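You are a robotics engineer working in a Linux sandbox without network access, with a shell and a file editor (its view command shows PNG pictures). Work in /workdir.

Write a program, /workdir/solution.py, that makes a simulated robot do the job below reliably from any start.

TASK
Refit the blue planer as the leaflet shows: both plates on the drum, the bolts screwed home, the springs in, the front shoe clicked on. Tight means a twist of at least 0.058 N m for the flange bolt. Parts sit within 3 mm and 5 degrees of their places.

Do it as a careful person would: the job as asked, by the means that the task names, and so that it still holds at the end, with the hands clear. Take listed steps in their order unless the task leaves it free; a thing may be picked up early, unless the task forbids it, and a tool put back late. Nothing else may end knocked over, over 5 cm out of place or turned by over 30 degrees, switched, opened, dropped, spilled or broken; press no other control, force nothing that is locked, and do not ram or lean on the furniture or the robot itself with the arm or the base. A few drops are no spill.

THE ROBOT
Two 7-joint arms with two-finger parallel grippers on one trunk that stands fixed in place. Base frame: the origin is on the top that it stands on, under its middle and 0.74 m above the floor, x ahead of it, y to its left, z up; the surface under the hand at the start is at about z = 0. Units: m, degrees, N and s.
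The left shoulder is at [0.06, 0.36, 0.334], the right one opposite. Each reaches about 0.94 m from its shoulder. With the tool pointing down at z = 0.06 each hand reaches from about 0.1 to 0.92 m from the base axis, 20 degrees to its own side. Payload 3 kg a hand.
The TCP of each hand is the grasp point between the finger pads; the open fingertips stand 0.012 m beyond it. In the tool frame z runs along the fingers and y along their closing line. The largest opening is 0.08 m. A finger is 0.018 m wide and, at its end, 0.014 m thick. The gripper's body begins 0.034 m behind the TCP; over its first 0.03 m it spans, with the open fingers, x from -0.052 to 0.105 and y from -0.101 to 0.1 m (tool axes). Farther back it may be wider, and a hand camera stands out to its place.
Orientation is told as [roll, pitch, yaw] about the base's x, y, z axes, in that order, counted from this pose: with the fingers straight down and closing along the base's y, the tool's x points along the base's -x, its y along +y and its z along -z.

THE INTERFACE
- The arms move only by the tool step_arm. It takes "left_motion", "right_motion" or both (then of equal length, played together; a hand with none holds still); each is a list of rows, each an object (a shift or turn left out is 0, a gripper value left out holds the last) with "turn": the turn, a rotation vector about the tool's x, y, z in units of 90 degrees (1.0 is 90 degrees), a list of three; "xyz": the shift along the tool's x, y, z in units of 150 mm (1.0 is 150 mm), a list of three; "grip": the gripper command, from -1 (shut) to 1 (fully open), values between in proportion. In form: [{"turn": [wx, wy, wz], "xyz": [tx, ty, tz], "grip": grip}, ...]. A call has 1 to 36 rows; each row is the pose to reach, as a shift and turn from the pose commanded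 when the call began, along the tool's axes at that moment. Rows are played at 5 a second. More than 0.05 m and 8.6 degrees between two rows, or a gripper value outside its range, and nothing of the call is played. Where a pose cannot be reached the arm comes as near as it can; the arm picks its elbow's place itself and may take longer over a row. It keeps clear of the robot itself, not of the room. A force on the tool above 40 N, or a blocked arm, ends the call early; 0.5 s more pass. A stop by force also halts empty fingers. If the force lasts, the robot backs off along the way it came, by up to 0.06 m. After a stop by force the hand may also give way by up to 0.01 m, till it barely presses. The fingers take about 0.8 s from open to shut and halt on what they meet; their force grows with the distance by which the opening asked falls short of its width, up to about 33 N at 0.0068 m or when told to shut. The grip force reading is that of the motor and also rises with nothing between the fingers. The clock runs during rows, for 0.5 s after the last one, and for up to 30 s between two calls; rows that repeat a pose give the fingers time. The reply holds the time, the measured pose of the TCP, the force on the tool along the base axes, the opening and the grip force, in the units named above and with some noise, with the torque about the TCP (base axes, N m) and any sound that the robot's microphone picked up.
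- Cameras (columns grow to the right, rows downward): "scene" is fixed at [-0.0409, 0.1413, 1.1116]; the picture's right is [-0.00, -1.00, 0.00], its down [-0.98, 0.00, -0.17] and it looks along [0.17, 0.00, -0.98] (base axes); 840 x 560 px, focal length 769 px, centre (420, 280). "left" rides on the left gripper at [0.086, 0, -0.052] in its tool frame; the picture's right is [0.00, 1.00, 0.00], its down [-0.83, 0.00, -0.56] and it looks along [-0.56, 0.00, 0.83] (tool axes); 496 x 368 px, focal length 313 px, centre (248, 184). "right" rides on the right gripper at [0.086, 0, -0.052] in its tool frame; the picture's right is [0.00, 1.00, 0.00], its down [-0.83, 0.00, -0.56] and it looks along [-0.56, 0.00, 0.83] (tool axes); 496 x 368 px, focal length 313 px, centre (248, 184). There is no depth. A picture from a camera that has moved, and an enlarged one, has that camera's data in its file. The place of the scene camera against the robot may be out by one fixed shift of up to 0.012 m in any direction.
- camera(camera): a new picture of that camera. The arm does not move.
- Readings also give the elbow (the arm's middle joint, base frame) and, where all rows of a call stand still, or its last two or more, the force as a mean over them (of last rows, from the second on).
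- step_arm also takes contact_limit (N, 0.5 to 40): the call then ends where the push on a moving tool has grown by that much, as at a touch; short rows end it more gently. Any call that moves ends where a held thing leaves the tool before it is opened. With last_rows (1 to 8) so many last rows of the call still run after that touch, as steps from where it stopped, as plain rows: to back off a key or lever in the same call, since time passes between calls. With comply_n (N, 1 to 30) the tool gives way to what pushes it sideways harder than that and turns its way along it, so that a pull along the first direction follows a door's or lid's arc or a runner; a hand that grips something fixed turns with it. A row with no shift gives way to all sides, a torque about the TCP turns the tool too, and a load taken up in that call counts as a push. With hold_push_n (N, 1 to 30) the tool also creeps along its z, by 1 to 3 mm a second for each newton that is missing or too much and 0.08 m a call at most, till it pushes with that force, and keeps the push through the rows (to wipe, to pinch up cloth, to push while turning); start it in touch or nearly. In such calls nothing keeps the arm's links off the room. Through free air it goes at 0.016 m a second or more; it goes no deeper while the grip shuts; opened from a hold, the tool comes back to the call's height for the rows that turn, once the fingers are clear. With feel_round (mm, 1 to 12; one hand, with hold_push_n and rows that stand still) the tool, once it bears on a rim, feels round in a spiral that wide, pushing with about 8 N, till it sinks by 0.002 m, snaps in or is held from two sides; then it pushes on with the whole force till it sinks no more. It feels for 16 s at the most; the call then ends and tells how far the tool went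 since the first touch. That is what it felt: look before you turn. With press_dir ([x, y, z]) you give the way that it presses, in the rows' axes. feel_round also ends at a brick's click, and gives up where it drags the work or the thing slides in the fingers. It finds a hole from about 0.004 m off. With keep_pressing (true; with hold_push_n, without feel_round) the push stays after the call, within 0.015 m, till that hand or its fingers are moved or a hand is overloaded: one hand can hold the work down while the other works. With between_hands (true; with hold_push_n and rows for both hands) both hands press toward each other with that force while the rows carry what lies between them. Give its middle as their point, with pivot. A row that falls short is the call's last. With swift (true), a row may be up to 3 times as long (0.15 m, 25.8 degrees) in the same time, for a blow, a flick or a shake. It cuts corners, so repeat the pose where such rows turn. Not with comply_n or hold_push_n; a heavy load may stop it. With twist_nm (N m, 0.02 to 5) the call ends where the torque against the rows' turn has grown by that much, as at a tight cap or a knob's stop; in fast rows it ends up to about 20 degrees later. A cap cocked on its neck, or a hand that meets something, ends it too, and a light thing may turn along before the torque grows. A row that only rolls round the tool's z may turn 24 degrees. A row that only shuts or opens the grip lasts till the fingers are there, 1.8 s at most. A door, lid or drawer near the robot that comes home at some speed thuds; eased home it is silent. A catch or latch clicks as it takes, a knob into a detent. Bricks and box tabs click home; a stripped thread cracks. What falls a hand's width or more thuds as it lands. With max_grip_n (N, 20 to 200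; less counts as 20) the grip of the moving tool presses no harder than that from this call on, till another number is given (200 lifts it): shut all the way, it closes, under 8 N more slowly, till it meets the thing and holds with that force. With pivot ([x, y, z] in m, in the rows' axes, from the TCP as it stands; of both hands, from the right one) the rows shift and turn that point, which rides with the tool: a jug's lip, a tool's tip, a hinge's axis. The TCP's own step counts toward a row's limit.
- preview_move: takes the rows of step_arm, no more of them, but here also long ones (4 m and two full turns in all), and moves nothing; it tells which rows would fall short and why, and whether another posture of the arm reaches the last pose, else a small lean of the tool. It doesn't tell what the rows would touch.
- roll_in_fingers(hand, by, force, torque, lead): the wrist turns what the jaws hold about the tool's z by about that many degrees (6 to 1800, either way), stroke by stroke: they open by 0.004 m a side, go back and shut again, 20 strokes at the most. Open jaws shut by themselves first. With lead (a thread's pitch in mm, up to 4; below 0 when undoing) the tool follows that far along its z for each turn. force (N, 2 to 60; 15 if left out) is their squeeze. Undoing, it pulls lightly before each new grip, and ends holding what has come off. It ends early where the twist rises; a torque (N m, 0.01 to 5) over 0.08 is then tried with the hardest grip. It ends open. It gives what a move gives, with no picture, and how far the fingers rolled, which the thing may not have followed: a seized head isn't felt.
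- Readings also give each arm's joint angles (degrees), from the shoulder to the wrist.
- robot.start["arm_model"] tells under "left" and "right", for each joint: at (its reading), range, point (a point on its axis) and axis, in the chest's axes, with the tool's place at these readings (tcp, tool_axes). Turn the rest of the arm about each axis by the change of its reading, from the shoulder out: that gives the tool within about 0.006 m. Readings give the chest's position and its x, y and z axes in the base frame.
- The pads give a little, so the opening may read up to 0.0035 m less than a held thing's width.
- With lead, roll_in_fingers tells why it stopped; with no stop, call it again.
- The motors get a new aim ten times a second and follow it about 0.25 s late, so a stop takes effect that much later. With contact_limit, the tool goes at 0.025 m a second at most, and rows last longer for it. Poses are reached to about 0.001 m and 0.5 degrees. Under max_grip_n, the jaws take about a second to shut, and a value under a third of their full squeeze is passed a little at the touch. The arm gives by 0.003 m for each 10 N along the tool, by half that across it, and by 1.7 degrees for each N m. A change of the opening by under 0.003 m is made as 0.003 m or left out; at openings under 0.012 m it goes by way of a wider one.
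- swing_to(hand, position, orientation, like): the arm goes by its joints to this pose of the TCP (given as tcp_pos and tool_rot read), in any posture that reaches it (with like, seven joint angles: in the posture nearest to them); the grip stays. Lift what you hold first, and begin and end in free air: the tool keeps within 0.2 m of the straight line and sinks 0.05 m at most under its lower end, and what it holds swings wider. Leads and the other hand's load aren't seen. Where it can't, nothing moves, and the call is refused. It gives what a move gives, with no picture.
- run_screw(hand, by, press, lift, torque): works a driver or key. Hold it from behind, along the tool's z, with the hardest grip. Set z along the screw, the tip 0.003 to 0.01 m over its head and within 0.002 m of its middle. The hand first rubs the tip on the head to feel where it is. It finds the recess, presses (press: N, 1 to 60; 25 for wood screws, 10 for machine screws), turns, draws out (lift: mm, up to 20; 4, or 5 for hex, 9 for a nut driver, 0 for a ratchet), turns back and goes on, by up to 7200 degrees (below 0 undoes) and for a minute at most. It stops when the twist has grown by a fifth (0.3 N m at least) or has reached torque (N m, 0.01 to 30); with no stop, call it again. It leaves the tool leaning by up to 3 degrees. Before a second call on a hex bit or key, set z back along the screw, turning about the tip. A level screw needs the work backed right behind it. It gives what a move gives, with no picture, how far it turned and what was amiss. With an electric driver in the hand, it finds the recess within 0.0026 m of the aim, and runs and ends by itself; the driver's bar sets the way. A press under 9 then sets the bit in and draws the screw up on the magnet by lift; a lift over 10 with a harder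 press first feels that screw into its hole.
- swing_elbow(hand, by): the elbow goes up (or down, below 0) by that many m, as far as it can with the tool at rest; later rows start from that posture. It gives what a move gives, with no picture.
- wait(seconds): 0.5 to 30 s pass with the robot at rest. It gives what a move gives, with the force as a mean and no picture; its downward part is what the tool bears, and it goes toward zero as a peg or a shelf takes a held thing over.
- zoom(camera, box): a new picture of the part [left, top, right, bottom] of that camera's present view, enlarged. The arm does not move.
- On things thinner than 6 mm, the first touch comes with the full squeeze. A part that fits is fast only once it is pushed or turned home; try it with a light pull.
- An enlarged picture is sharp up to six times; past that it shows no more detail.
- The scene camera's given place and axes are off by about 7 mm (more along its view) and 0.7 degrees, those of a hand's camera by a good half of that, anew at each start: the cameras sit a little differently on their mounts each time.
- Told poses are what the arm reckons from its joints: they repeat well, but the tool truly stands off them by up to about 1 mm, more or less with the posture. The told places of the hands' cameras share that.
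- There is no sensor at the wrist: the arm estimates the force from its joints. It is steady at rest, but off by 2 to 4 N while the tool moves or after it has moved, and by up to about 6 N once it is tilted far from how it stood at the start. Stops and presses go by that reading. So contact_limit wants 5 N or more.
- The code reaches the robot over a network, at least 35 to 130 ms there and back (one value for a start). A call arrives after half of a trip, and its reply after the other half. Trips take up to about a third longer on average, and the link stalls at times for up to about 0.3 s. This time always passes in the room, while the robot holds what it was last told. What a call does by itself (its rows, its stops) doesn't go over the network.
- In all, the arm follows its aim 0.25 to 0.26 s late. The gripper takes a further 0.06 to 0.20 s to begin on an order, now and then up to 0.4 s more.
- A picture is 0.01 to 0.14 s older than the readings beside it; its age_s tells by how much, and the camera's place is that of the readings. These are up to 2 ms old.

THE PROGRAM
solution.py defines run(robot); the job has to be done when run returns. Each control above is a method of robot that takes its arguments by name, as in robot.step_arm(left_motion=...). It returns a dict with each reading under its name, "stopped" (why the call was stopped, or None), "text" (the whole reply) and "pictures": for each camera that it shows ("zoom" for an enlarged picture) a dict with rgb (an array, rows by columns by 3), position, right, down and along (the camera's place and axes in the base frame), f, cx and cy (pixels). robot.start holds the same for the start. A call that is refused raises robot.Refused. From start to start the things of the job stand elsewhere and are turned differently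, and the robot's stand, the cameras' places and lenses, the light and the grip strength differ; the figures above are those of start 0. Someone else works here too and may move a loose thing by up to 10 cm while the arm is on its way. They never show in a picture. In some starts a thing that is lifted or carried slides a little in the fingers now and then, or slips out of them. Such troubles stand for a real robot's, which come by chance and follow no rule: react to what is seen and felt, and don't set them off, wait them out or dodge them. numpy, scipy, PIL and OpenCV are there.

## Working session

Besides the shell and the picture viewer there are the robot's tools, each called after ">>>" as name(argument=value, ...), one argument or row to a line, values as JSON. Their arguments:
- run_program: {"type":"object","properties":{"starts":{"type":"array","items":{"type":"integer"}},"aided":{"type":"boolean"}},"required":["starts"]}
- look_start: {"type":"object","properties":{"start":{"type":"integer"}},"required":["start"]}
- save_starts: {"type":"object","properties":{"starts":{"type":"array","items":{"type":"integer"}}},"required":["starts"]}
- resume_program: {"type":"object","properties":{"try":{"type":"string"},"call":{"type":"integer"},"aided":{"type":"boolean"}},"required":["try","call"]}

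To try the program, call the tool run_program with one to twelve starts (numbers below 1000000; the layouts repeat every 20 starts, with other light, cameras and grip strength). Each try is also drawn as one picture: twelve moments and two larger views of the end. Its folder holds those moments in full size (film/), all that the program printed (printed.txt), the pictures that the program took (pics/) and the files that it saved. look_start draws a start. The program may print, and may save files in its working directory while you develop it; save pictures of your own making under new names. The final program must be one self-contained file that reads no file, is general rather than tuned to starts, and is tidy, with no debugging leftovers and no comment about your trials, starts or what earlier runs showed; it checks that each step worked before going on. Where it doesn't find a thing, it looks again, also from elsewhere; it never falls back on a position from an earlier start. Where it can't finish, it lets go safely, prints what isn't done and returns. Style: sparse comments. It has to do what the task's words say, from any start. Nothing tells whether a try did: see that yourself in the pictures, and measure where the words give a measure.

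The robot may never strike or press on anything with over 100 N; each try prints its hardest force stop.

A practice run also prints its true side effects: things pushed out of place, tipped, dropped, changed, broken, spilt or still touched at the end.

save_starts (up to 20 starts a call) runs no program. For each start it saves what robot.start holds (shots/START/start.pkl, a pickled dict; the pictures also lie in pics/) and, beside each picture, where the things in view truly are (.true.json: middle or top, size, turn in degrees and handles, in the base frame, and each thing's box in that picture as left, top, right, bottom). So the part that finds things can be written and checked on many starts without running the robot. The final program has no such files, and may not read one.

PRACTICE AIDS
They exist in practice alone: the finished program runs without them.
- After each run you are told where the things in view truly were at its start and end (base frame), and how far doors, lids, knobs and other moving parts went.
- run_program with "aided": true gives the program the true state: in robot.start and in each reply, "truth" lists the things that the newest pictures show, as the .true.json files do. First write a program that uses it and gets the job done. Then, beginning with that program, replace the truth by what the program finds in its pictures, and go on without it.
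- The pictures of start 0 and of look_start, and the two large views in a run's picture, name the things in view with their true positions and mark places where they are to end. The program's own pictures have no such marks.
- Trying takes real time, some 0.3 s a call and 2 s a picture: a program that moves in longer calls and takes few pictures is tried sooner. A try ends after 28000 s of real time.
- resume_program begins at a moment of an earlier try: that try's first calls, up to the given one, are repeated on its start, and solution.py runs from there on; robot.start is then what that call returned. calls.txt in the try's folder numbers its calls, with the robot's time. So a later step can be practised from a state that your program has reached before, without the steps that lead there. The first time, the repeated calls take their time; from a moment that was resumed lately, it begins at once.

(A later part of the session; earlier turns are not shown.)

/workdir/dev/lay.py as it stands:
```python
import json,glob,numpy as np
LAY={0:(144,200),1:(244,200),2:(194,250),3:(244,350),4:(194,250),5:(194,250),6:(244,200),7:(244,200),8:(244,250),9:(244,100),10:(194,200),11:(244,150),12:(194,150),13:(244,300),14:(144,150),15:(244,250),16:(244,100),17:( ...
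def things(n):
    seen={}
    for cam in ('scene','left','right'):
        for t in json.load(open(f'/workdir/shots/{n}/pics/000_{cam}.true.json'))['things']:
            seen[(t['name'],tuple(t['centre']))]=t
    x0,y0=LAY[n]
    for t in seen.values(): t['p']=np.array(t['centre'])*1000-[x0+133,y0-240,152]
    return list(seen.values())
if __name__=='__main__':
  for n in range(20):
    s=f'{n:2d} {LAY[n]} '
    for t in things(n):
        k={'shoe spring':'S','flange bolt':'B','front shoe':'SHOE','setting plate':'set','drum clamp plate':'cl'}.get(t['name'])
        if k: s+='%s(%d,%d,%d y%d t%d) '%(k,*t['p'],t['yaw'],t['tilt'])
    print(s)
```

```bash
cd /workdir && grep -n "spring\|PRINT" runs/058_start40/trace.txt | cut -c1-260 | head -90
```

```text
98: 1473 examine  -> spring@[-129.7  -61.2 -137.5] yaw 120 tilt 0  [1.63, 1.17, 1.44] [28s] 
102: 1520 examine  -> spring@[-113.8  -31.2 -137.5] yaw 120 tilt 0  [2.24] [6s] 
104: 1530 look_again (spring@[-113.9  -31.1 -137.5] yaw 121 tilt 0 ) -> None [1.72, 2.05] [0s] 
105: 1536 pick (grip spring@[-113.9  -31.1 -137.5] yaw 121 tilt 0  tool [-116.3  -31.9 -122.7    1.4   -9.9   15.7] w 14 o 21.0) -> None  [1s] 
112: 1557 inspect  -> spring@[-21.  -56.2  -4.2] yaw -0 tilt 0  [2.12] [2s] 
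117: 1592 look_again (spring@[-129.7  -61.1 -137.5] yaw 117 tilt 0 ) -> None [1.7, 1.67] [1s] 
122: 1621 examine  -> spring@[-151.3  -62.2 -139. ] yaw 86 tilt 90  [1.61, 0.86, 1.61] [26s] 
127: 1660 look_again (spring@[-151.   -62.  -138.9] yaw 86 tilt 89 ) -> None [1.55, 1.58] [0s] 
132: 1690 examine  -> spring@[-165.9  -63.  -144.8] yaw 159 tilt 88  [1.51, 0.72, 1.48] [28s] 
137: 1690 PRINT Setback: there is no way to grip the spring.
149: 1816 examine  -> spring@[-164.9  -60.9 -144.8] yaw 89 tilt 88  [0.64, 0.83, 0.6] [61s] 
155: 1816 PRINT Setback: there is no way to grip the spring.
167: 1942 examine  -> spring@[-167.5  -62.6 -138.9] yaw 141 tilt 89  [1.46, 0.74, 1.45] [29s] 
173: 1995 look_again (spring@[-167.2  -62.4 -138.9] yaw 107 tilt 89 ) -> None [1.71, 1.52] [1s] 
175: 2003 pick (grip spring@[-167.2  -62.4 -138.9] yaw 107 tilt 89  tool [-177.   -61.8 -130.1    0.1    1.3   -4.6] w 14 o 18.0) -> None  [1s] 
177: 2008 set_down  RAISED NoWay the spring cannot be set down []
178: 2008 lay  RAISED NoWay the spring cannot be set down []
179: 2008 PRINT Setback: the spring cannot be set down.
193: 2116 examine  -> spring@[-159.7  -61.5 -144.8] yaw 87 tilt 92  [0.86, 0.78, 0.68] [66s] 
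199: 2116 PRINT Setback: there is no way to grip the spring.
201: 2149 PRINT Not done: spring, front shoe.
```

```bash
cd /workdir && sed -n 94,205p runs/058_start40/trace.txt | cut -c1-230; echo; awk '$1>1959' runs/058_start37/trace.txt | cut -c1-220 | head -30
```

```text
 1402    swing left [-70. -20.   0. 125.   0.  75.   0.]
 1405    swing left [  0. -20.   0. 125.   0.  75.   0.]
 1425 bring_out (left) -> None  [3s] 
 1444 examine  -> front shoe@[-137.4 -160.1 -138.3] yaw 6 tilt 42  [0.35, 1.26, 1.26] [20s] 
 1473 examine  -> spring@[-129.7  -61.2 -137.5] yaw 120 tilt 0  [1.63, 1.17, 1.44] [28s] 
 1473 scan ([-139.4 -158.8 -135. ], False) -> None  [48s] 
 1503    swing left [130. -23. -32. 138. -47.  76. -61.]
 1512    swing left [118. -24. -28. 138. -28.  67. 104.]
 1520 examine  -> spring@[-113.8  -31.2 -137.5] yaw 120 tilt 0  [2.24] [6s] 
 1520 scan ([-133.  -55. -140.]) -> None  [54s] 
 1530 look_again (spring@[-113.9  -31.1 -137.5] yaw 121 tilt 0 ) -> None [1.72, 2.05] [0s] 
 1536 pick (grip spring@[-113.9  -31.1 -137.5] yaw 121 tilt 0  tool [-116.3  -31.9 -122.7    1.4   -9.9   15.7] w 14 o 21.0) -> None  [1s] 
 1540 in_hand  -> [-1.9 -0.2  5.1  5.3  9.2 58.2]  [1s] slid [-1.7  2.  -1.4 10.3  0.1 57.5]
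 1543 in_hand  -> [-1.9 -0.2  5.1  5.2  9.  56.7]  [1s] slid [ 0.  -0.1 -0.  -0.1 -0.3 -1.5]
 1543    rebase [ 0.24 -0.07  0.08]
 1548    stop: row 7 (left hand): touche now lies on the row  at [-23.62 -55.95  10.66] F [0.4 0.7 1.5] o 12.1
 1549    stop: row 3 (left hand): touche now lies on the row  at [-24.02 -56.05  10.66] F [0.4 0.1 2.3] o 12.1
 1552 insert  -> None  [3s] 
 1557 inspect  -> spring@[-21.  -56.2  -4.2] yaw -0 tilt 0  [2.12] [2s] 
 1557 bring_out (left) -> None  [0s] 
 1560 lay  -> None  [6s] 
 1560 move_out  -> None  [2s] 
 1586    swing left [ 50. -18.  26. 133.   9.  63.  71.]
 1592 look_again (spring@[-129.7  -61.1 -137.5] yaw 117 tilt 0 ) -> None [1.7, 1.67] [1s] 
 1596    stop: row 4 (left hand): touche now lies on the row  at [-125.87  -51.11 -117.26] F [0.5 1.1 0.6] o 0.0
 1597    stop: row 3 (left hand): touche now lies on the row  at [-125.77  -51.01 -117.16] F [1.2 0.8 2. ] o 0.0
 1603 drag  -> [-174.7  -61.1 -137.5]  [13s] 
 1616    swing left [ 86. -27.   0. 143.   0.  64.  26.]
 1621 examine  -> spring@[-151.3  -62.2 -139. ] yaw 86 tilt 90  [1.61, 0.86, 1.61] [26s] 
 1621 scan ([-174.7  -61.1 -137.5]) -> None  [26s] 
 1621 lay  -> None  [1s] 
 1621 move_out  -> None  [1s] 
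 1653    swing left [ 53. -19.  27. 134.   9.  64.  74.]
 1660 look_again (spring@[-151.   -62.  -138.9] yaw 86 tilt 89 ) -> None [1.55, 1.58] [0s] 
 1664    stop: row 5 (left hand): touche now lies on the row  at [-147.78  -52.89 -120.88] F [ 2.4 -0.5  2.8] o 0.0
 1665    stop: row 3 (left hand): touche now lies on the row  at [-147.68  -52.89 -120.88] F [ 1.8 -1.4  3.6] o 0.0
 1668 drag  -> [-176.   -62.  -138.9]  [37s] 
 1681    swing left [  84.  -13.    0.  130.    0.   63. -186.]
 1690 examine  -> spring@[-165.9  -63.  -144.8] yaw 159 tilt 88  [1.51, 0.72, 1.48] [28s] 
 1690 scan ([-176.   -62.  -138.9]) -> None  [28s] 
 1690 lay  -> None  [1s] 
 1690 move_out  -> None  [1s] 
 1690 drag  -> None  [47s] 
 1690 PRINT Setback: there is no way to grip the spring.
 1724 recover () -> None  [0s] 
 1726    swing left [  0. -20.   0. 125.   0.  75.   0.]
 1731    swing left [-70. -20.   0. 125.   0.  75.   0.]
 1734    swing left [-155.    0.    0.  125.    0.   55.    0.]
 1737    swing right [-70. -20.   0. 125.   0.  75.   0.]
 1740    swing right [  0. -20.   0. 125.   0.  75.   0.]
 1743 bring_out (right) -> None  [0s] 
 1760    swing right [ 132.  -57.  -32.  153.  -28.   96. -182.]
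 1768 examine  -> front shoe@[-137.9 -160.3 -139. ] yaw 7 tilt 42  [0.27, 1.38, 1.38] [25s] 
 1795    swing right [ 68. -43.   1. 153.  11.  84.  36.]
 1807    swing right [ 113.  -41.  -20.  149.  -18.   85. -197.]
 1816 examine  -> spring@[-164.9  -60.9 -144.8] yaw 89 tilt 88  [0.64, 0.83, 0.6] [61s] 
 1816 scan ([-139.7 -160.9 -135. ], False) -> None  [87s] 
 1816 scan ([-133.  -55. -140.]) -> None  [87s] 
 1816 lay  -> None  [2s] 
 1816 move_out  -> None  [1s] 
 1816 drag  -> None  [46s] 
 1816 PRINT Setback: there is no way to grip the spring.
 1850 recover () -> None  [0s] 
 1852    swing right [  0. -20.   0. 125.   0.  75.   0.]
 1857    swing right [-70. -20.   0. 125.   0.  75.   0.]
 1860    swing right [-155.    0.    0.  125.    0.   55.    0.]
 1864    swing left [-70. -20.   0. 125.   0.  75.   0.]
 1867    swing left [  0. -20.   0. 125.   0.  75.   0.]
 1870 bring_out (left) -> None  [0s] 
 1881    preview 3 [-101.06 -188.27  -49.69] left hand would fall short: row 3 (row 3: the arm would meet the robot's body; short by 0.026 m and 0.0 degrees; no clear posture reaches the last pose from here; it does with the tool 
 1881    preview 3 [-101.06 -188.27  -49.69] left hand would fall short: row 3 (row 3: the arm would meet the robot's body; short by 0.027 m and 0.0 degrees; no clear posture reaches the last pose from here; it does with the tool 
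 1892 examine  -> front shoe@[-137.6 -160.1 -138.3] yaw 6 tilt 42  [0.53, 1.2, 0.38] [54s] 
 1932    swing left [  84.  -13.    0.  130.    0.   63. -186.]
 1942 examine  -> spring@[-167.5  -62.6 -138.9] yaw 141 tilt 89  [1.46, 0.74, 1.45] [29s] 
 1942 scan ([-139.5 -160.1 -135. ], False) -> None  [82s] 
 1942 scan ([-133.  -55. -140.]) -> None  [82s] 
 1975    swing left [66. 28.  3. 76. 15. 83. 65.]
 1984 scan ([  20. -250. -152.]) -> None  [0s] 
 1989    swing left [ 55. -17.  28. 132.  10.  64.  72.]
 1995 look_again (spring@[-167.2  -62.4 -138.9] yaw 107 tilt 89 ) -> None [1.71, 1.52] [1s] 
 1998    stop: row 5 (left hand): touche now lies on the row  at [-176.72  -62.45 -129.67] F [0.1 0.7 4.1] o 17.9
 2003 pick (grip spring@[-167.2  -62.4 -138.9] yaw 107 tilt 89  tool [-177.   -61.8 -130.1    0.1    1.3   -4.6] w 14 o 18.0) -> None  [1s] 
 2008 in_hand  -> [-1.2  0.   9.3 44.1 75.5 49. ]  [1s] slid [ 0.4  7.5  5.2 60.6 -5.4  3.2]
 2008 set_down  RAISED NoWay the spring cannot be set down []
 2008 lay  RAISED NoWay the spring cannot be set down []
 2008 PRINT Setback: the spring cannot be set down.
 2017    stop: row 5 (left hand): touche now lies on the row  at [-175.68  -60.86 -109.22] F [-0.6  0.4  1.6] o 12.0
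 2019    stop: row 5 (left hand): touche now lies on the row  at [-176.57  -61.06 -121.32] F [0.3 2.1 3. ] o 12.0
 2022 recover () -> None  [0s] 
 2026    swing left [  0. -20.   0. 125.   0.  75.   0.]
 2029    swing left [-70. -20.   0. 125.   0.  75.   0.]
 2032    swing left [-155.    0.    0.  125.    0.   55.    0.]
 2036    swing right [-70. -20.   0. 125.   0.  75.   0.]
 2039    swing right [  0. -20.   0. 125.   0.  75.   0.]
 2042 bring_out (right) -> None  [0s] 
 2058    swing right [ 132.  -57.  -32.  153.  -27.   96. -182.]
 2066 examine  -> front shoe@[-137.7 -160.2 -139.1] yaw 6 tilt 41  [0.27, 1.38, 1.38] [26s] 
 2094    swing right [ 67. -43.   1. 152.  11.  84.  35.]
 2107    swing right [ 112.  -41.  -20.  149.  -18.   85. -198.]
 2116 examine  -> spring@[-159.7  -61.5 -144.8] yaw 87 tilt 92  [0.86, 0.78, 0.68] [66s] 
 2116 scan ([-137.4 -160.4 -135. ], False) -> None  [93s] 
 2116 scan ([-163.  -55. -140.]) -> None  [93s] 
 2116 lay  -> None  [2s] 
 2116 move_out  -> None  [1s] 
 2116 drag  -> None  [1s] 
 2116 PRINT Setback: there is no way to grip the spring.
 2149 recover () -> None  [0s] 
 2149 PRINT Not done: spring, front shoe.

 1960    preview 5 [-110.19 -184.27  -96.05] left hand would fall short: row 4, 5 (row 4: the arm would meet the other arm; short by 0.01 m and 0.0 degrees; no clear posture reaches the last pose from here; it does with 
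 1960    swing left [ 22.   8.  59. 110.  -8.  66.  85.]
 1964    preview 5 [-110.19 -184.27  -96.05] left hand would fall short: row 2, 3, 4, 5 (row 2: the arm would meet the robot's body; short by 0.018 m and 0.0 degrees; no clear posture reaches the last pose from here; it 
 1965    swing left [  79.    4.    0.  110.    0.   66. -191.]
 1972    preview 5 [-110.19 -184.27  -96.05] left hand would fall short: row 3, 4, 5 (row 3: the arm would meet the robot's body; short by 0.025 m and 0.0 degrees; no clear posture reaches the last pose from here; it doe
 1972    swing left [  54.    5.   26.  110.   -2.   66. -189.]
 1974    preview 5 [-110.19 -184.27  -96.05] left hand would fall short: row 3, 4, 5 (row 3: the arm would meet the robot's body; short by 0.028 m and 0.0 degrees; no clear posture reaches the last pose from here; it doe
 1974    swing left [  22.    8.   59.  110.   -8.   66. -185.]
 1976    preview 5 [-110.19 -184.27  -96.05] left hand would fall short: row 4, 5 (row 4: the arm would meet the robot's body; short by 0.01 m and 0.0 degrees; no clear posture reaches the last pose from here; it does wi
 1978    swing left [ 79.   5.   0. 110.   0.  66. -11.]
 1985 look_again (front shoe@[-104.5 -158.8 -137.4] yaw 158 tilt 32 ) -> None [1.46, 1.36] [1s] 
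 1989    stop: row 5 (left hand): touche now lies on the row  at [-107.64 -171.19  -95.31] F [-0.1  0.1  1.9] o 0.0
 1991    stop: row 4 (left hand): touche now lies on the row  at [-107.84 -170.89  -95.31] F [-0.6  0.   1.5] o 0.0
 1993 drag  -> [-116.5 -170.8 -137.4]  [3s] 
 1999 scan ([-116.5 -170.8 -137.4]) RAISED Trouble the left arm fell short []
 1999 PRINT Setback: the left arm fell short.
 2002 recover () -> None  [0s] 
 2002 bring_out (left) -> None  [0s] 
 2005 scan ([-133.  -55. -140.]) RAISED Trouble the left arm fell short []
 2005 PRINT Setback: the left arm fell short.
 2008 recover () -> None  [0s] 
 2008 bring_out (left) -> None  [0s] 
 2011 scan ([-133.  -55. -140.]) RAISED Trouble the left arm fell short []
 2011 PRINT Setback: the left arm fell short.
 2013 recover () -> None  [0s] 
 2013 bring_out (left) -> None  [0s] 
 2016 scan ([-133.  -55. -140.]) RAISED Trouble the left arm fell short []
 2016 PRINT Setback: the left arm fell short.
 2019 recover () -> None  [0s] 
 2019 bring_out (left) -> None  [0s] 
```

View /workdir/runs/058_start37/film.png

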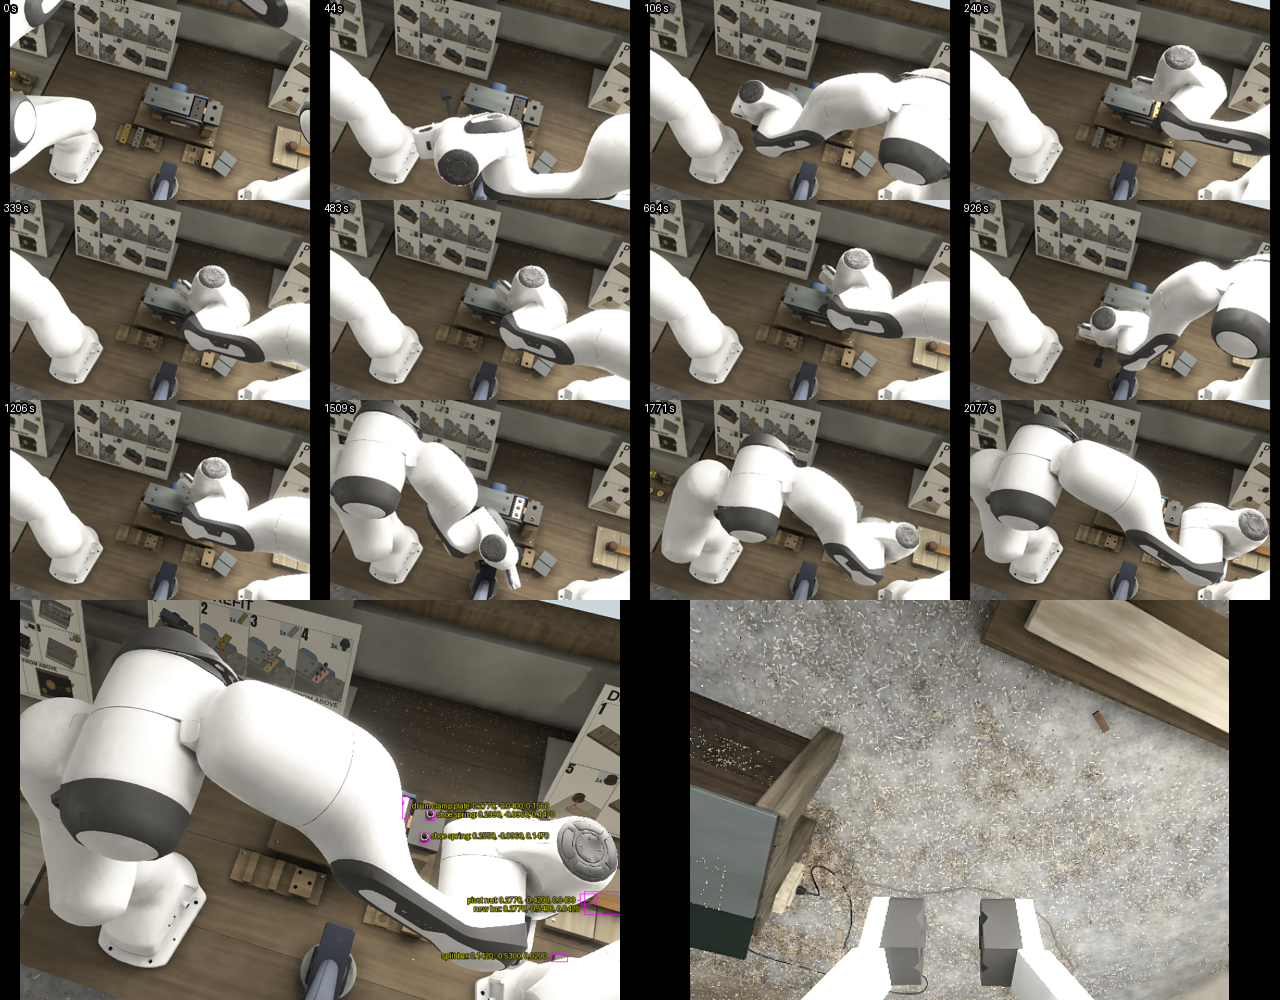

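```bash
cd /workdir/dev && python3 lay.py 2>&1 | cut -c1-220; ls -d ../runs/*_start17 ../runs/*_start0 ../runs/*_start20; cat fake.py; cat snap.py; cat state.py | cut -c1-200 | tail -12
```

```text
 0 (144, 200) set(-133,240,-131 y-90 t0) cl(-133,188,-130 y-90 t0) S(-130,-61,-138 y-87 t0) S(-114,-31,-138 y-90 t0) B(-186,174,-145 y-62 t102) B(-116,145,-130 y-90 t0) B(-131,121,-130 y-90 t0) SHOE(-137,-160,-138 y-84 t
 1 (244, 200) set(-133,240,-131 y-90 t0) cl(-133,188,-130 y-90 t0) S(-152,-31,-138 y-90 t0) S(-114,-31,-138 y-90 t0) B(-146,145,-130 y-90 t0) B(-116,145,-130 y-90 t0) B(-131,121,-130 y-90 t0) SHOE(-133,-89,-127 y-90 t0) 
 2 (194, 250) set(-133,240,-131 y-90 t0) cl(-133,188,-130 y-90 t0) S(-152,-31,-138 y-90 t0) S(-114,-31,-138 y-90 t0) B(-146,145,-130 y-90 t0) B(-116,145,-130 y-90 t0) B(-126,105,-133 y66 t0) SHOE(-133,-89,-127 y-90 t0) 
 3 (244, 350) set(-133,240,-131 y-90 t0) cl(-133,188,-130 y-90 t0) S(-152,-31,-138 y-90 t0) B(-146,145,-130 y-90 t0) B(-116,145,-130 y-90 t0) B(-131,121,-130 y-90 t0) SHOE(-67,-209,-135 y109 t0) 
 4 (194, 250) set(-133,240,-131 y-90 t0) cl(-133,188,-130 y-90 t0) S(-152,-31,-138 y-90 t0) S(-114,-31,-138 y-90 t0) B(-146,145,-130 y-90 t0) B(-116,145,-130 y-90 t0) B(-111,110,-130 y29 t7) SHOE(-133,-89,-127 y-90 t0) 
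 5 (194, 250) set(-133,240,-131 y-90 t0) cl(-133,188,-130 y-90 t0) S(-152,-31,-138 y-90 t0) S(-113,-32,-138 y-108 t0) B(-146,145,-130 y-90 t0) B(-116,145,-130 y-90 t0) B(-131,121,-130 y-90 t0) SHOE(-147,-129,-134 y-105 t
 6 (244, 200) set(-133,240,-131 y-90 t0) cl(-133,188,-130 y-90 t0) S(-127,-61,-138 y-88 t0) S(-114,-31,-138 y-90 t0) B(-146,145,-130 y-90 t0) B(-116,145,-130 y-90 t0) B(-131,121,-130 y-90 t0) SHOE(-126,-145,-132 y-179 t8
 7 (244, 200) set(-133,240,-131 y-90 t0) cl(-133,188,-130 y-90 t0) S(-114,-31,-138 y-90 t0) B(-146,145,-130 y-90 t0) B(-116,145,-130 y-90 t0) B(-138,110,-130 y-34 t6) SHOE(-138,-163,-138 y-87 t42) 
 8 (244, 250) set(-133,240,-131 y-90 t0) cl(-133,188,-130 y-90 t0) S(-152,-31,-138 y-90 t0) S(-115,-30,-138 y-86 t0) B(-146,145,-130 y-90 t0) B(-116,145,-130 y-90 t0) B(-131,121,-130 y-90 t0) SHOE(-125,-153,-138 y99 t42)
 9 (244, 100) set(-133,240,-131 y-90 t0) cl(-133,188,-130 y-90 t0) S(-152,-30,-138 y-83 t0) S(-114,-31,-138 y-90 t0) B(-146,145,-130 y-90 t0) B(-116,145,-130 y-90 t0) B(-131,121,-130 y-90 t0) SHOE(-133,-89,-127 y-90 t0) 
10 (194, 200) set(-133,240,-131 y-90 t0) cl(-133,188,-130 y-90 t0) S(-152,-31,-138 y-90 t0) S(-114,-31,-138 y-90 t0) B(-146,145,-130 y-90 t0) B(-116,145,-130 y-90 t0) B(-131,121,-130 y-90 t0) SHOE(-133,-89,-127 y-90 t0) 
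11 (244, 150) set(-133,240,-131 y-90 t0) cl(-133,188,-130 y-90 t0) S(-152,-31,-138 y-90 t0) S(-114,-31,-138 y-90 t0) B(-146,145,-130 y-90 t0) B(-116,145,-130 y-90 t0) B(-131,121,-130 y-90 t0) SHOE(-60,-255,-135 y36 t0) 
12 (194, 150) set(-133,240,-131 y-90 t0) cl(-133,188,-130 y-90 t0) S(-157,-52,-138 y-103 t0) S(-106,-55,-138 y-84 t0) B(-146,145,-130 y-90 t0) B(-116,145,-130 y-90 t0) B(-131,121,-130 y-90 t0) SHOE(-134,-147,-134 y-168 t
13 (244, 300) set(-133,240,-131 y-90 t0) cl(-133,188,-130 y-90 t0) S(-152,-59,-138 y-76 t0) S(-111,-53,-138 y-69 t0) B(-146,145,-130 y-90 t0) B(-116,145,-130 y-90 t0) B(-131,121,-130 y-90 t0) SHOE(-150,-154,-135 y113 t0)
14 (144, 150) set(-133,240,-131 y-90 t0) cl(-133,188,-130 y-90 t0) S(-152,-31,-138 y-90 t0) S(-114,-31,-138 y-90 t0) B(-146,145,-130 y-90 t0) B(-116,145,-130 y-90 t0) B(-131,121,-130 y-90 t0) SHOE(-133,-89,-127 y-90 t0) 
15 (244, 250) set(-133,240,-131 y-90 t0) cl(-133,188,-130 y-90 t0) S(-152,-31,-138 y-90 t0) S(-114,-31,-138 y-90 t0) B(-146,145,-130 y-90 t0) B(-116,145,-130 y-90 t0) B(-131,121,-130 y-90 t0) SHOE(-136,-177,-135 y73 t0) 
16 (244, 100) set(-133,240,-131 y-90 t0) cl(-133,188,-130 y-90 t0) S(-154,-56,-138 y-80 t0) S(-114,-31,-138 y-90 t0) B(-146,145,-130 y-90 t0) B(-116,145,-130 y-90 t0) B(-131,121,-130 y-90 t0) SHOE(-136,-146,-134 y133 t51
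17 (144, 200) set(-133,240,-131 y-90 t0) cl(-133,188,-130 y-90 t0) SHOE(-135,-153,-135 y68 t0) 
18 (244, 300) set(-133,240,-131 y-90 t0) cl(-133,188,-130 y-90 t0) S(-152,-31,-138 y-90 t0) S(-133,-62,-138 y-79 t0) B(-146,145,-130 y-90 t0) B(-116,145,-130 y-90 t0) B(-131,121,-130 y-90 t0) SHOE(-145,-142,-134 y96 t51)
19 (244, 100) set(-133,240,-131 y-90 t0) cl(-133,188,-130 y-90 t0) S(-166,-9,-138 y12 t0) S(-114,-31,-138 y-90 t0) B(-146,145,-130 y-90 t0) B(-116,145,-130 y-90 t0) B(-131,121,-130 y-90 t0) SHOE(-133,-89,-127 y-90 t0) 
../runs/005_start0
../runs/010_start0
../runs/027_start0
../runs/028_start0
../runs/028_start17
../runs/036_start0
../runs/045_start0
../runs/047_start0
../runs/048_start0
../runs/049_start0
../runs/053_start0
../runs/053_start17
../runs/054_start0
../runs/055_start20
../runs/057_start17
from off import *
LAY={0:(144,200),1:(244,200),2:(194,250),3:(244,350),4:(194,250),5:(194,250),6:(244,200),7:(244,200),8:(244,250),9:(244,100),10:(194,200),11:(244,150),12:(194,150),13:(244,300),14:(144,150),15:(244,250),16:(244,100),17:(144,200),18:(244,300),19:(244,100)}
class FR:
    Refused=RuntimeError
    def __init__(s,n): s.start=pickle.load(open(f'/workdir/shots/{n}/start.pkl','rb'))
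def cell_for(n, side, xy=None, cls=None):
    c=(cls or Cell)(FR(n)); x0,y0=xy or LAY[n]
    for h in c.hands.values():
        h.rebase(at(x0+133,y0-240,152)); h.q=PARKING[2 if h.side!=side else 0]; h.aim=h.tool=h.linkage.frames(h.q)[2]
    c.hand=c.hands[side]
    return c
def why(c,q):
    linkage=c.hand.linkage
    column, arm, hand = linkage.balls(q)
    other = next(h for h in c.hands.values() if h is not c.hand)
    others = np.vstack(other.linkage.balls(other.q))
    moving = np.vstack([arm, hand]); local = np.c_[carry(inv(linkage.base), moving[:, :3]), moving[:, 3]]
    free = np.linalg.norm(outside(arm, np.vstack([FIXTURES, KEEP_OUT])).clip(0), axis=0) - arm[:, 3:]
    return dict(q=q.round(),slack=round(linkage.slack(q)),free=round(free.min()),others=round(apart(moving,others)),post=round(apart(local,MAST)),foot=round(over(local,MAST_FOOT)),own=round(apart(moving[7:],column)))
# snap.py RUNDIR : list snapshots;  snap.py RUNDIR:i RUNDIR:i ... : write dev/state.py for resume
import sys, pickle, base64
def load(d):
    S = pickle.load(open(d + '/snaps.pkl', 'rb'))
    calls = [l.split() for l in open(d + '/calls.txt')]
    for s in S: s['call'] = min((c for c in calls if c[3] == 'wait'), key=lambda c: abs(float(c[1]) - s['clock']))[0]
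    return S
if ':' not in sys.argv[1]:
    for i, s in enumerate(load(sys.argv[1])): print(i, 'call', s['call'], s['tag'][:90])
else:
    out = []
    for a in sys.argv[1:]:
        d, i = a.split(':'); s = load(d)[int(i)]; out.append(s); print(d, 'call', s['call'], s['tag'][:60])
    open('/workdir/dev/state.py', 'w').write("""import base64 as _b64
_STATES = _pk.loads(_b64.b64decode(%r))
def _resumed(robot):
    return _restore(robot, min(_STATES, key=lambda s: abs(s['clock'] - robot.start['clock']) + sum(np.abs(h['q'] - robot.start[k + '_joint angles']).sum() for k, h in s['hands'].items())))
""" % base64.b64encode(pickle.dumps(out)))
import base64 as _b64
_STATES = _pk.loads(_b64.b64decode(b'gASVHr4AAAAAAABdlCh9lCiMA3RhZ5SMB3Njb3V0ZWSUjAVjbG9ja5RHQFPGZmZmZmaMBWhhbmRzlH2UKIwEbGVmdJR9lCiMBHNpZGWUaAeMAWaUR0BziZmZmZmajAVmcmFtZZSMFm51bXB5Ll9jb3JlLm11bHRpYXJ
def _resumed(robot):
    return _restore(robot, min(_STATES, key=lambda s: abs(s['clock'] - robot.start['clock']) + sum(np.abs(h['q'] - robot.start[k + '_joint angles']).sum() for k, h in s['hands'].items())))
```

```bash
cd /workdir && for d in $(ls -d runs/04[5-9]_start* runs/05*_start* | sort -V); do if [ -f $d/trace.txt ] && grep -q " drag  -> \[" $d/trace.txt; then echo "== $d"; grep -E -B3 -A3 " drag  -> \[" $d/trace.txt | grep -E "look_again|drag  -> \[|examine" | sed -E 's/ +/ /g; s/\[ /[/g; s/ \]/]/g' | cut -c1-110 | head -12; fi; done 2>/dev/null | head -150
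```

```text
== runs/045_start3
 475 look_again (spring@[-109.1 -55.2 -137.5] yaw 119 tilt 0 err [1. -0.6 0.4] tilt 0) -> None [1.67, 1.92] [0
 486 drag -> [-154.1 -55.2 -137.5] [43s] 
 508 examine -> spring@[-108. -54.2 -137.5] yaw 119 tilt 0 err [1.1 -0.5 0.4] tilt 0 [2.05] [3s] 
 544 look_again (spring@[-108.3 -53.8 -137.5] yaw 121 tilt 0 err [0.8 -0.2 0.4] tilt 0) -> None [1.21, 1.7] [0
== runs/045_start5
 555 look_again (front shoe@[-147.6 -128.4 -134.] yaw -15 tilt 51 err [-0.8 1. 0.2] tilt 51) -> None [1.73, 1.
 565 drag -> [-183.6 -152.4 -134.] [3s] 
 582 examine -> front shoe@[-167.4 -146. -138.2] yaw -16 tilt 42 err [-0.6 0.4 -0.] tilt 42 [0.24, 0.23, 1.73]
 613 look_again (front shoe@[-167.3 -146.2 -137.9] yaw -16 tilt 42 err [-0.5 0.2 0.2] tilt 42) -> None [1.77, 
 622 drag -> [-179.3 -158.2 -137.9] [2s] 
 640 examine -> front shoe@[-176.9 -156.7 -138.2] yaw -15 tilt 42 err [-0.1 0.7 -0.1] tilt 42 [0.36, 0.28, 1.7
 673 look_again (front shoe@[-176.7 -156.5 -138.] yaw -15 tilt 42 err [0.1 0.9 0.1] tilt 42) -> None [1.81, 1.
== runs/045_start11
 2925 look_again (front shoe@[-42.3 -177.1 -138.5] yaw -29 tilt 42 err [-1.5 -0.1 -0.7] tilt 42) -> None [1.75
 2932 drag -> [-42.3 -189.1 -138.5] [1s] 
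 2959 examine -> front shoe@[-41.7 -192.3 -138.4] yaw -29 tilt 42 err [-0.8 -0.3 -0.6] tilt 42 [0.25, 0.38, 1.
 2983 look_again (front shoe@[-41.8 -192.4 -138.3] yaw -29 tilt 42 err [-0.9 -0.4 -0.5] tilt 42) -> None [1.71
 2990 drag -> [-53.8 -192.4 -138.3] [1s] 
 3006 examine -> front shoe@[-55.5 -192.7 -138.2] yaw -29 tilt 42 err [-0.6 0.3 -0.4] tilt 42 [0.34, 0.34, 1.6
 3017 look_again (front shoe@[-55.6 -192.9 -138.2] yaw -29 tilt 42 err [-0.7 0.1 -0.4] tilt 42) -> None [1.67,
 3218 look_again (front shoe@[67.9 -170.3 -134.8] yaw 171 tilt 180 err [-1.3 0.4 -0.1] tilt 180) -> None [1.46
 3225 drag -> [55.9 -170.3 -134.8] [1s] 
 3251 examine -> front shoe@[53.9 -170.1 -135.2] yaw -9 tilt 180 err [-1.3 -0.4 -0.5] tilt 180 [0.23, 0.24, 1.
 3270 look_again (front shoe@[54. -170.2 -135.2] yaw -9 tilt 180 err [-1.2 -0.5 -0.5] tilt 180) -> None [1.5, 
 3276 drag -> [54. -182.2 -135.2] [1s] 
== runs/049_start0
 2132 look_again (spring@[-129.4 -61.6 -136.6] yaw -180 tilt 10 err [-0.3 0.8 1.5] tilt 0) -> None [1.15, 1.63
 2143 drag -> [-174.4 -61.6 -136.6] [6s] 
 2164 examine -> spring@[-157.3 -63.8 -136.1] yaw -179 tilt 11 err [-1.3 -0.3 2.] tilt 0 [1.24, 1.09, 1.55] [1
 2445 look_again (front shoe@[-137.1 -161.1 -137.] yaw 7 tilt 41 err [-1.9 0.4 1.1] tilt 42) -> None [1.31, 1.
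 2452 drag -> [-137.1 -173.1 -137.] [8s] 
 2480 examine -> front shoe@[-137.1 -175.5 -137.5] yaw 6 tilt 42 err [-2. 1. 0.6] tilt 42 [0.3, 1.12, 0.33] [2
== runs/049_start6
 422 look_again (spring@[-127.9 -61.1 -137.5] yaw 113 tilt 0 err [-0.1 -0.7 0.6] tilt 0) -> None [1.05, 1.45] 
 432 drag -> [-172.9 -61.1 -137.5] [6s] 
 448 examine -> bolt@[-164.4 -61.6 -142.2] yaw 29 tilt 0 err [-136.8 -61.9 -150.] tilt 0 [1.05, 1.27] [9s] 
== runs/049_start7
 414 look_again (spring@[-126.7 -59.7 -137.5] yaw 119 tilt 0 err [-0.6 -0.6 0.5] tilt 0) -> None [1.54, 1.81] 
 425 drag -> [-176.7 -59.7 -137.5] [7s] 
 440 examine -> bolt@[-165. -62.1 -143.6] yaw 50 tilt 0 err [-138.8 -62.8 -151.7] tilt 0 [1.21, 1.24] [8s] 
 1052 look_again (front shoe@[-138.3 -162.9 -138.2] yaw 3 tilt 41 err [-1.1 -0.8 -0.] tilt 42) -> None [1.35, 
 1058 drag -> [-138.3 -174.9 -138.2] [6s] 
 1077 examine -> front shoe@[-137.5 -179. -138.3] yaw 3 tilt 42 err [-1.4 0.1 -0.1] tilt 42 [0.22, 1.29, 1.29]
== runs/049_start16
 506 look_again (front shoe@[-135.5 -146. -133.8] yaw 43 tilt 51 err [-0.1 0.7 -0.2] tilt 51) -> None [1.33, 1
 514 drag -> [-147.5 -170. -133.8] [8s] 
 533 examine -> front shoe@[-137.8 -158.9 -138.1] yaw 44 tilt 42 err [-0.4 0.7 -0.4] tilt 42 [0.27, 1.37, 1.37
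 576 look_again (front shoe@[-137.7 -158.7 -138.] yaw 44 tilt 42 err [-0.3 0.9 -0.3] tilt 42) -> None [1.36, 1
 584 drag -> [-149.7 -170.7 -138.] [9s] 
 607 examine -> front shoe@[-149.9 -171.8 -138.2] yaw 45 tilt 42 err [-0.5 0.9 -0.5] tilt 42 [0.25, 1.42, 1.42
== runs/053_start8
 702 look_again (front shoe@[-49.8 445.9 -122.4] yaw -142 tilt 90 err [1.4 1. 0.6] tilt 90) -> None [0.99, 1.1
 710 drag -> [-61.8 445.9 -122.4] [48s] 
 726 examine -> front shoe@[-62.5 443.8 -122.7] yaw -142 tilt 90 err [0.7 -0.1 0.3] tilt 90 [0.12, 1.33, 1.33]
 762 look_again (front shoe@[-62.7 444.2 -122.4] yaw -142 tilt 90 err [0.5 0.3 0.5] tilt 90) -> None [0.97, 1.
 769 drag -> [-74.7 444.2 -122.4] [44s] 
 792 examine -> front shoe@[-76.8 442.2 -122.9] yaw -142 tilt 90 err [1.4 0.3 0.1] tilt 90 [0.11, 1.26, 1.26] 
 827 look_again (front shoe@[-77.2 442.8 -122.7] yaw -142 tilt 90 err [1. 0.9 0.3] tilt 90) -> None [1.21, 1.2
 833 drag -> [-89.2 442.8 -122.7] [53s] 
 855 examine -> front shoe@[-86.1 437.1 -122.5] yaw -142 tilt 90 err [1. 0.2 0.5] tilt 90 [0.22, 1.31, 1.31] [
 891 look_again (front shoe@[-86.5 437.5 -122.5] yaw -142 tilt 90 err [0.7 0.6 0.4] tilt 90) -> None [0.97, 1.
 898 drag -> [-98.5 437.5 -122.5] [82s] 
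 914 examine -> front shoe@[-100.6 436.8 -122.3] yaw -142 tilt 90 err [1.6 -0.1 0.7] tilt 90 [0.2, 1.32, 1.32]
== runs/053_start17
 997 drag -> [-87.2 -188.9 -135.5] [5s] 
 1038 look_again (front shoe@[-118.5 -166.4 -135.5] yaw 158 tilt 0 err [-1.5 -0.7 -0.2] tilt 0) -> None [1.33,
 1048 drag -> [-94.5 -190.4 -135.5] [3s] 
 1064 examine -> front shoe@[-92.9 -192.9 -135.7] yaw 158 tilt 0 err [-1. -0.2 -0.4] tilt 0 [0.24, 0.21, 1.34]
== runs/053_start18
 450 look_again (spring@[-132.6 -62.3 -137.5] yaw 120 tilt 0 err [-0.3 -0.2 0.4] tilt 0) -> None [1.69, 1.91] 
 460 drag -> [-172.6 -62.3 -137.5] [8s] 
 473 examine -> spring@[-179.5 -61.9 -144.6] yaw -176 tilt 87 err [0.8 -0.7 1.3] tilt 90 [1.96, 0.65, 1.97] [1
 877 look_again (front shoe@[-122.9 447.2 -123.1] yaw -175 tilt 90 err [-1.1 0.5 0.1] tilt 90) -> None [1.39, 
 884 drag -> [-134.9 447.2 -123.1] [69s] 
 900 examine -> front shoe@[-136.7 448. -123.1] yaw -175 tilt 90 err [-1. 0.4 0.2] tilt 90 [0.21, 1.36, 1.33] 
 937 look_again (front shoe@[-136.7 448.1 -123.3] yaw -175 tilt 90 err [-0.9 0.5 -0.] tilt 90) -> None [1.14, 
 944 drag -> [-148.7 448.1 -123.3] [98s] 
 960 examine -> front shoe@[-150.2 448.9 -123.2] yaw -175 tilt 90 err [-0.5 0.2 -0.] tilt 90 [0.22, 1.31, 1.22
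 997 look_again (front shoe@[-150.2 448.8 -123.6] yaw -175 tilt 91 err [-0.4 0.1 -0.4] tilt 90) -> None [1.18,
 1004 drag -> [-162.2 448.8 -123.6] [99s] 
 1020 examine -> front shoe@[-164.9 449.3 -123.2] yaw -175 tilt 89 err [-1.1 0.7 0.1] tilt 90 [0.17, 1.31, 1.2
== runs/054_start0
 686 look_again (spring@[-129.5 -62.5 -137.5] yaw 117 tilt 0 err [-0.8 -0. 0.4] tilt 0) -> None [1.63, 1.58] [
 696 drag -> [-174.5 -62.5 -137.5] [12s] 
 718 examine -> spring@[-166.6 -62.9 -135.1] yaw 180 tilt 9 err [-0.9 0.9 2.8] tilt 0 [1.28, 1.03, 1.73] [12s]
 795 look_again (front shoe@[-137.2 -162.1 -138.] yaw 6 tilt 41 err [-1.9 -0.3 -0.] tilt 42) -> None [1.3, 1.2
 802 drag -> [-137.2 -174.1 -138.] [3s] 
 825 examine -> front shoe@[-136.9 -175.4 -137.4] yaw 6 tilt 41 err [-1.7 1.4 0.5] tilt 42 [0.34, 1.18, 0.29] 
== runs/054_start3
 440 look_again (spring@[-109.2 -55.2 -137.5] yaw 114 tilt 0 err [0.4 -0.7 0.6] tilt 0) -> None [1.85, 2.01] [
 452 drag -> [-174.2 -55.2 -137.5] [12s] 
 475 examine -> spring@[-110.3 -53.9 -144.7] yaw -87 tilt 87 err [2.4 -0.4 -4.6] tilt 90 [1.66, 0.8, 1.81] [14
 507 look_again (spring@[-108.2 -55.1 -144.8] yaw -86 tilt 88 err [4.4 -1.6 -4.7] tilt 90) -> None [1.23, 1.38
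 520 drag -> [-183.2 -55.1 -144.8] [8s] 
 534 examine -> spring@[-185.1 -55.8 -143.5] yaw -60 tilt 0 err [1.6 -0.3 0.5] tilt 180 [1.32, 1.1, 1.92] [14s
 552 look_again (spring@[-185.9 -55.6 -143.5] yaw -61 tilt 0 err [0.8 -0.1 0.5] tilt 180) -> None [1.93, 1.56]
 646 look_again (front shoe@[-108.6 -251.9 -138.3] yaw -158 tilt 42 err [-40.7 -43.3 -3.] tilt 0) -> None [1.2
 654 drag -> [-108.6 -239.9 -138.3] [1s] 
 667 examine -> front shoe@[-108.9 -237. -138.2] yaw -157 tilt 42 err [-41. -28.4 -2.9] tilt 0 [0.25, 1.42, 1.
== runs/054_start5
 476 look_again (front shoe@[-147.5 -128.4 -133.8] yaw -15 tilt 51 err [-0.8 1. 0.1] tilt 51) -> None [1.33, 1
 486 drag -> [-147.5 -176.4 -133.8] [2s] 
 500 examine -> front shoe@[-147.7 -173.5 -138.2] yaw -14 tilt 42 err [0. 0.9 -0.2] tilt 42 [0.2, 1.36, 1.36] 
== runs/054_start8
 468 look_again (front shoe@[-125.2 -152.1 -138.5] yaw 9 tilt 42 err [0.1 0.8 -0.5] tilt 42) -> None [1.37, 1.
 476 drag -> [-125.2 -176.1 -138.5] [2s] 
 490 examine -> front shoe@[-124.4 -178.3 -138.2] yaw 11 tilt 42 err [1. 0.5 -0.2] tilt 42 [0.19, 1.44, 1.44] 
== runs/054_start12
 462 look_again (spring@[-105.3 -55.1 -137.5] yaw 119 tilt 0 err [0.5 -0.9 0.5] tilt 0) -> None [0s] 
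 475 drag -> [-175.3 -55.1 -137.5] [11s] 
 494 examine -> spring@[-183. -54.3 -144.8] yaw 135 tilt 88 err [0.7 -1.3 1.3] tilt 90 [1.89, 0.62, 1.83] [14s
 593 look_again (front shoe@[-134.4 -146.7 -134.2] yaw -74 tilt 42 err [-0.6 -0.8 -0.2] tilt 42) -> None [1.16
 602 drag -> [-110.4 -170.7 -134.2] [2s] 
 624 examine -> front shoe@[-124.2 -145.6 -132.5] yaw 102 tilt 13 err [-0.5 -0.7 -0.5] tilt 13 [0.23, 1.4, 1.4
== runs/054_start18
 464 look_again (spring@[-132.5 -62.3 -137.5] yaw 120 tilt 0 err [-0.1 -0.3 0.3] tilt 0) -> None [1.7, 1.91] [
 474 drag -> [-172.5 -62.3 -137.5] [9s] 
 489 examine -> spring@[-164.3 -60.9 -139.] yaw 113 tilt 90 err [1.1 0.2 0.9] tilt 90 [1.57, 0.69, 1.41] [14s]
 518 look_again (spring@[-164.2 -61.7 -138.9] yaw -173 tilt 89 err [1.2 -0.6 1.] tilt 90) -> None [1.5, 1.53] 
 526 drag -> [-184.2 -61.7 -138.9] [4s] 
 540 examine -> spring@[-178.5 -60.6 -142.2] yaw -2 tilt 62 err [-2.1 0.5 -0.3] tilt 116 [1.65, 0.74, 1.87] [1
 560 look_again (spring@[-177.6 -60.7 -142.3] yaw -5 tilt 63 err [-1.2 0.4 -0.4] tilt 116) -> None [1.31, 1.68
 631 look_again (front shoe@[-144.8 -142.1 -134.] yaw 6 tilt 51 err [-0.7 0.3 -0.2] tilt 51) -> None [1.28, 1.
 640 drag -> [-168.8 -166.1 -134.] [1s] 
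 654 examine -> front shoe@[-161.1 -165. -138.2] yaw 5 tilt 42 err [-1.1 0.4 -0.4] tilt 42 [0.21, 1.28, 1.28] 
 669 look_again (front shoe@[-161.3 -165.2 -138.1] yaw 5 tilt 42 err [-1.2 0.2 -0.3] tilt 42) -> None [1.23, 1
 676 drag -> [-173.3 -165.2 -138.1] [1s] 
== runs/055_start20
 1513 look_again (spring@[-129.6 -60.9 -137.5] yaw 113 tilt 0 ) -> None [1.77, 1.78] [0s] 
 1524 drag -> [-174.6 -60.9 -137.5] [8s] 
 1538 examine -> spring@[-152.4 -60.1 -143.7] yaw -97 tilt 77 [0.58, 0.85, 0.57] [28s] 
 1577 look_again (spring@[-152.5 -60.1 -144.3] yaw -92 tilt 83 ) -> None [1.26, 0.95] [0s] 
 1585 drag -> [-177.5 -60.1 -144.3] [5s] 
 1607 examine -> spring@[-174.7 -60.3 -143.1] yaw 104 tilt 60 [1.43, 0.7, 1.64] [14s] 
 2010 look_again (front shoe@[-137.4 -160.2 -138.2] yaw 6 tilt 41 ) -> None [1.36, 1.32] [1s] 
 2018 drag -> [-137.4 -172.2 -138.2] [2s] 
 2042 examine -> front shoe@[-136.8 -174.6 -138.2] yaw 7 tilt 42 [0.22, 1.25, 1.25] [13s] 
== runs/055_start25
 1258 look_again (front shoe@[-147.5 -127.8 -133.5] yaw -15 tilt 51 ) -> None [1.25, 1.29] [0s] 
 1269 drag -> [-147.5 -175.8 -133.5] [2s] 
 1284 examine -> front shoe@[-147.4 -170. -138.2] yaw -13 tilt 42 [0.19, 1.35, 1.35] [12s] 
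== runs/055_start26
 1979 look_again (spring@[-126.6 -60.9 -137.5] yaw 117 tilt 0 ) -> None [1.44, 1.57] [0s] 
 1990 drag -> [-176.6 -60.9 -137.5] [10s] 
 2014 examine -> spring@[-176.6 -60. -144.6] yaw 144 tilt 93 [1.78, 0.68, 1.77] [14s] 
== runs/055_start27
 1177 look_again (spring@[-127. -60.1 -137.5] yaw 120 tilt 0 ) -> None [1.58, 1.87] [0s] 
 1188 drag -> [-177. -60.1 -137.5] [7s] 
 1209 examine -> spring@[-152.6 -61.3 -137.2] yaw -179 tilt 11 [1.21, 0.88, 1.67] [15s] 
```

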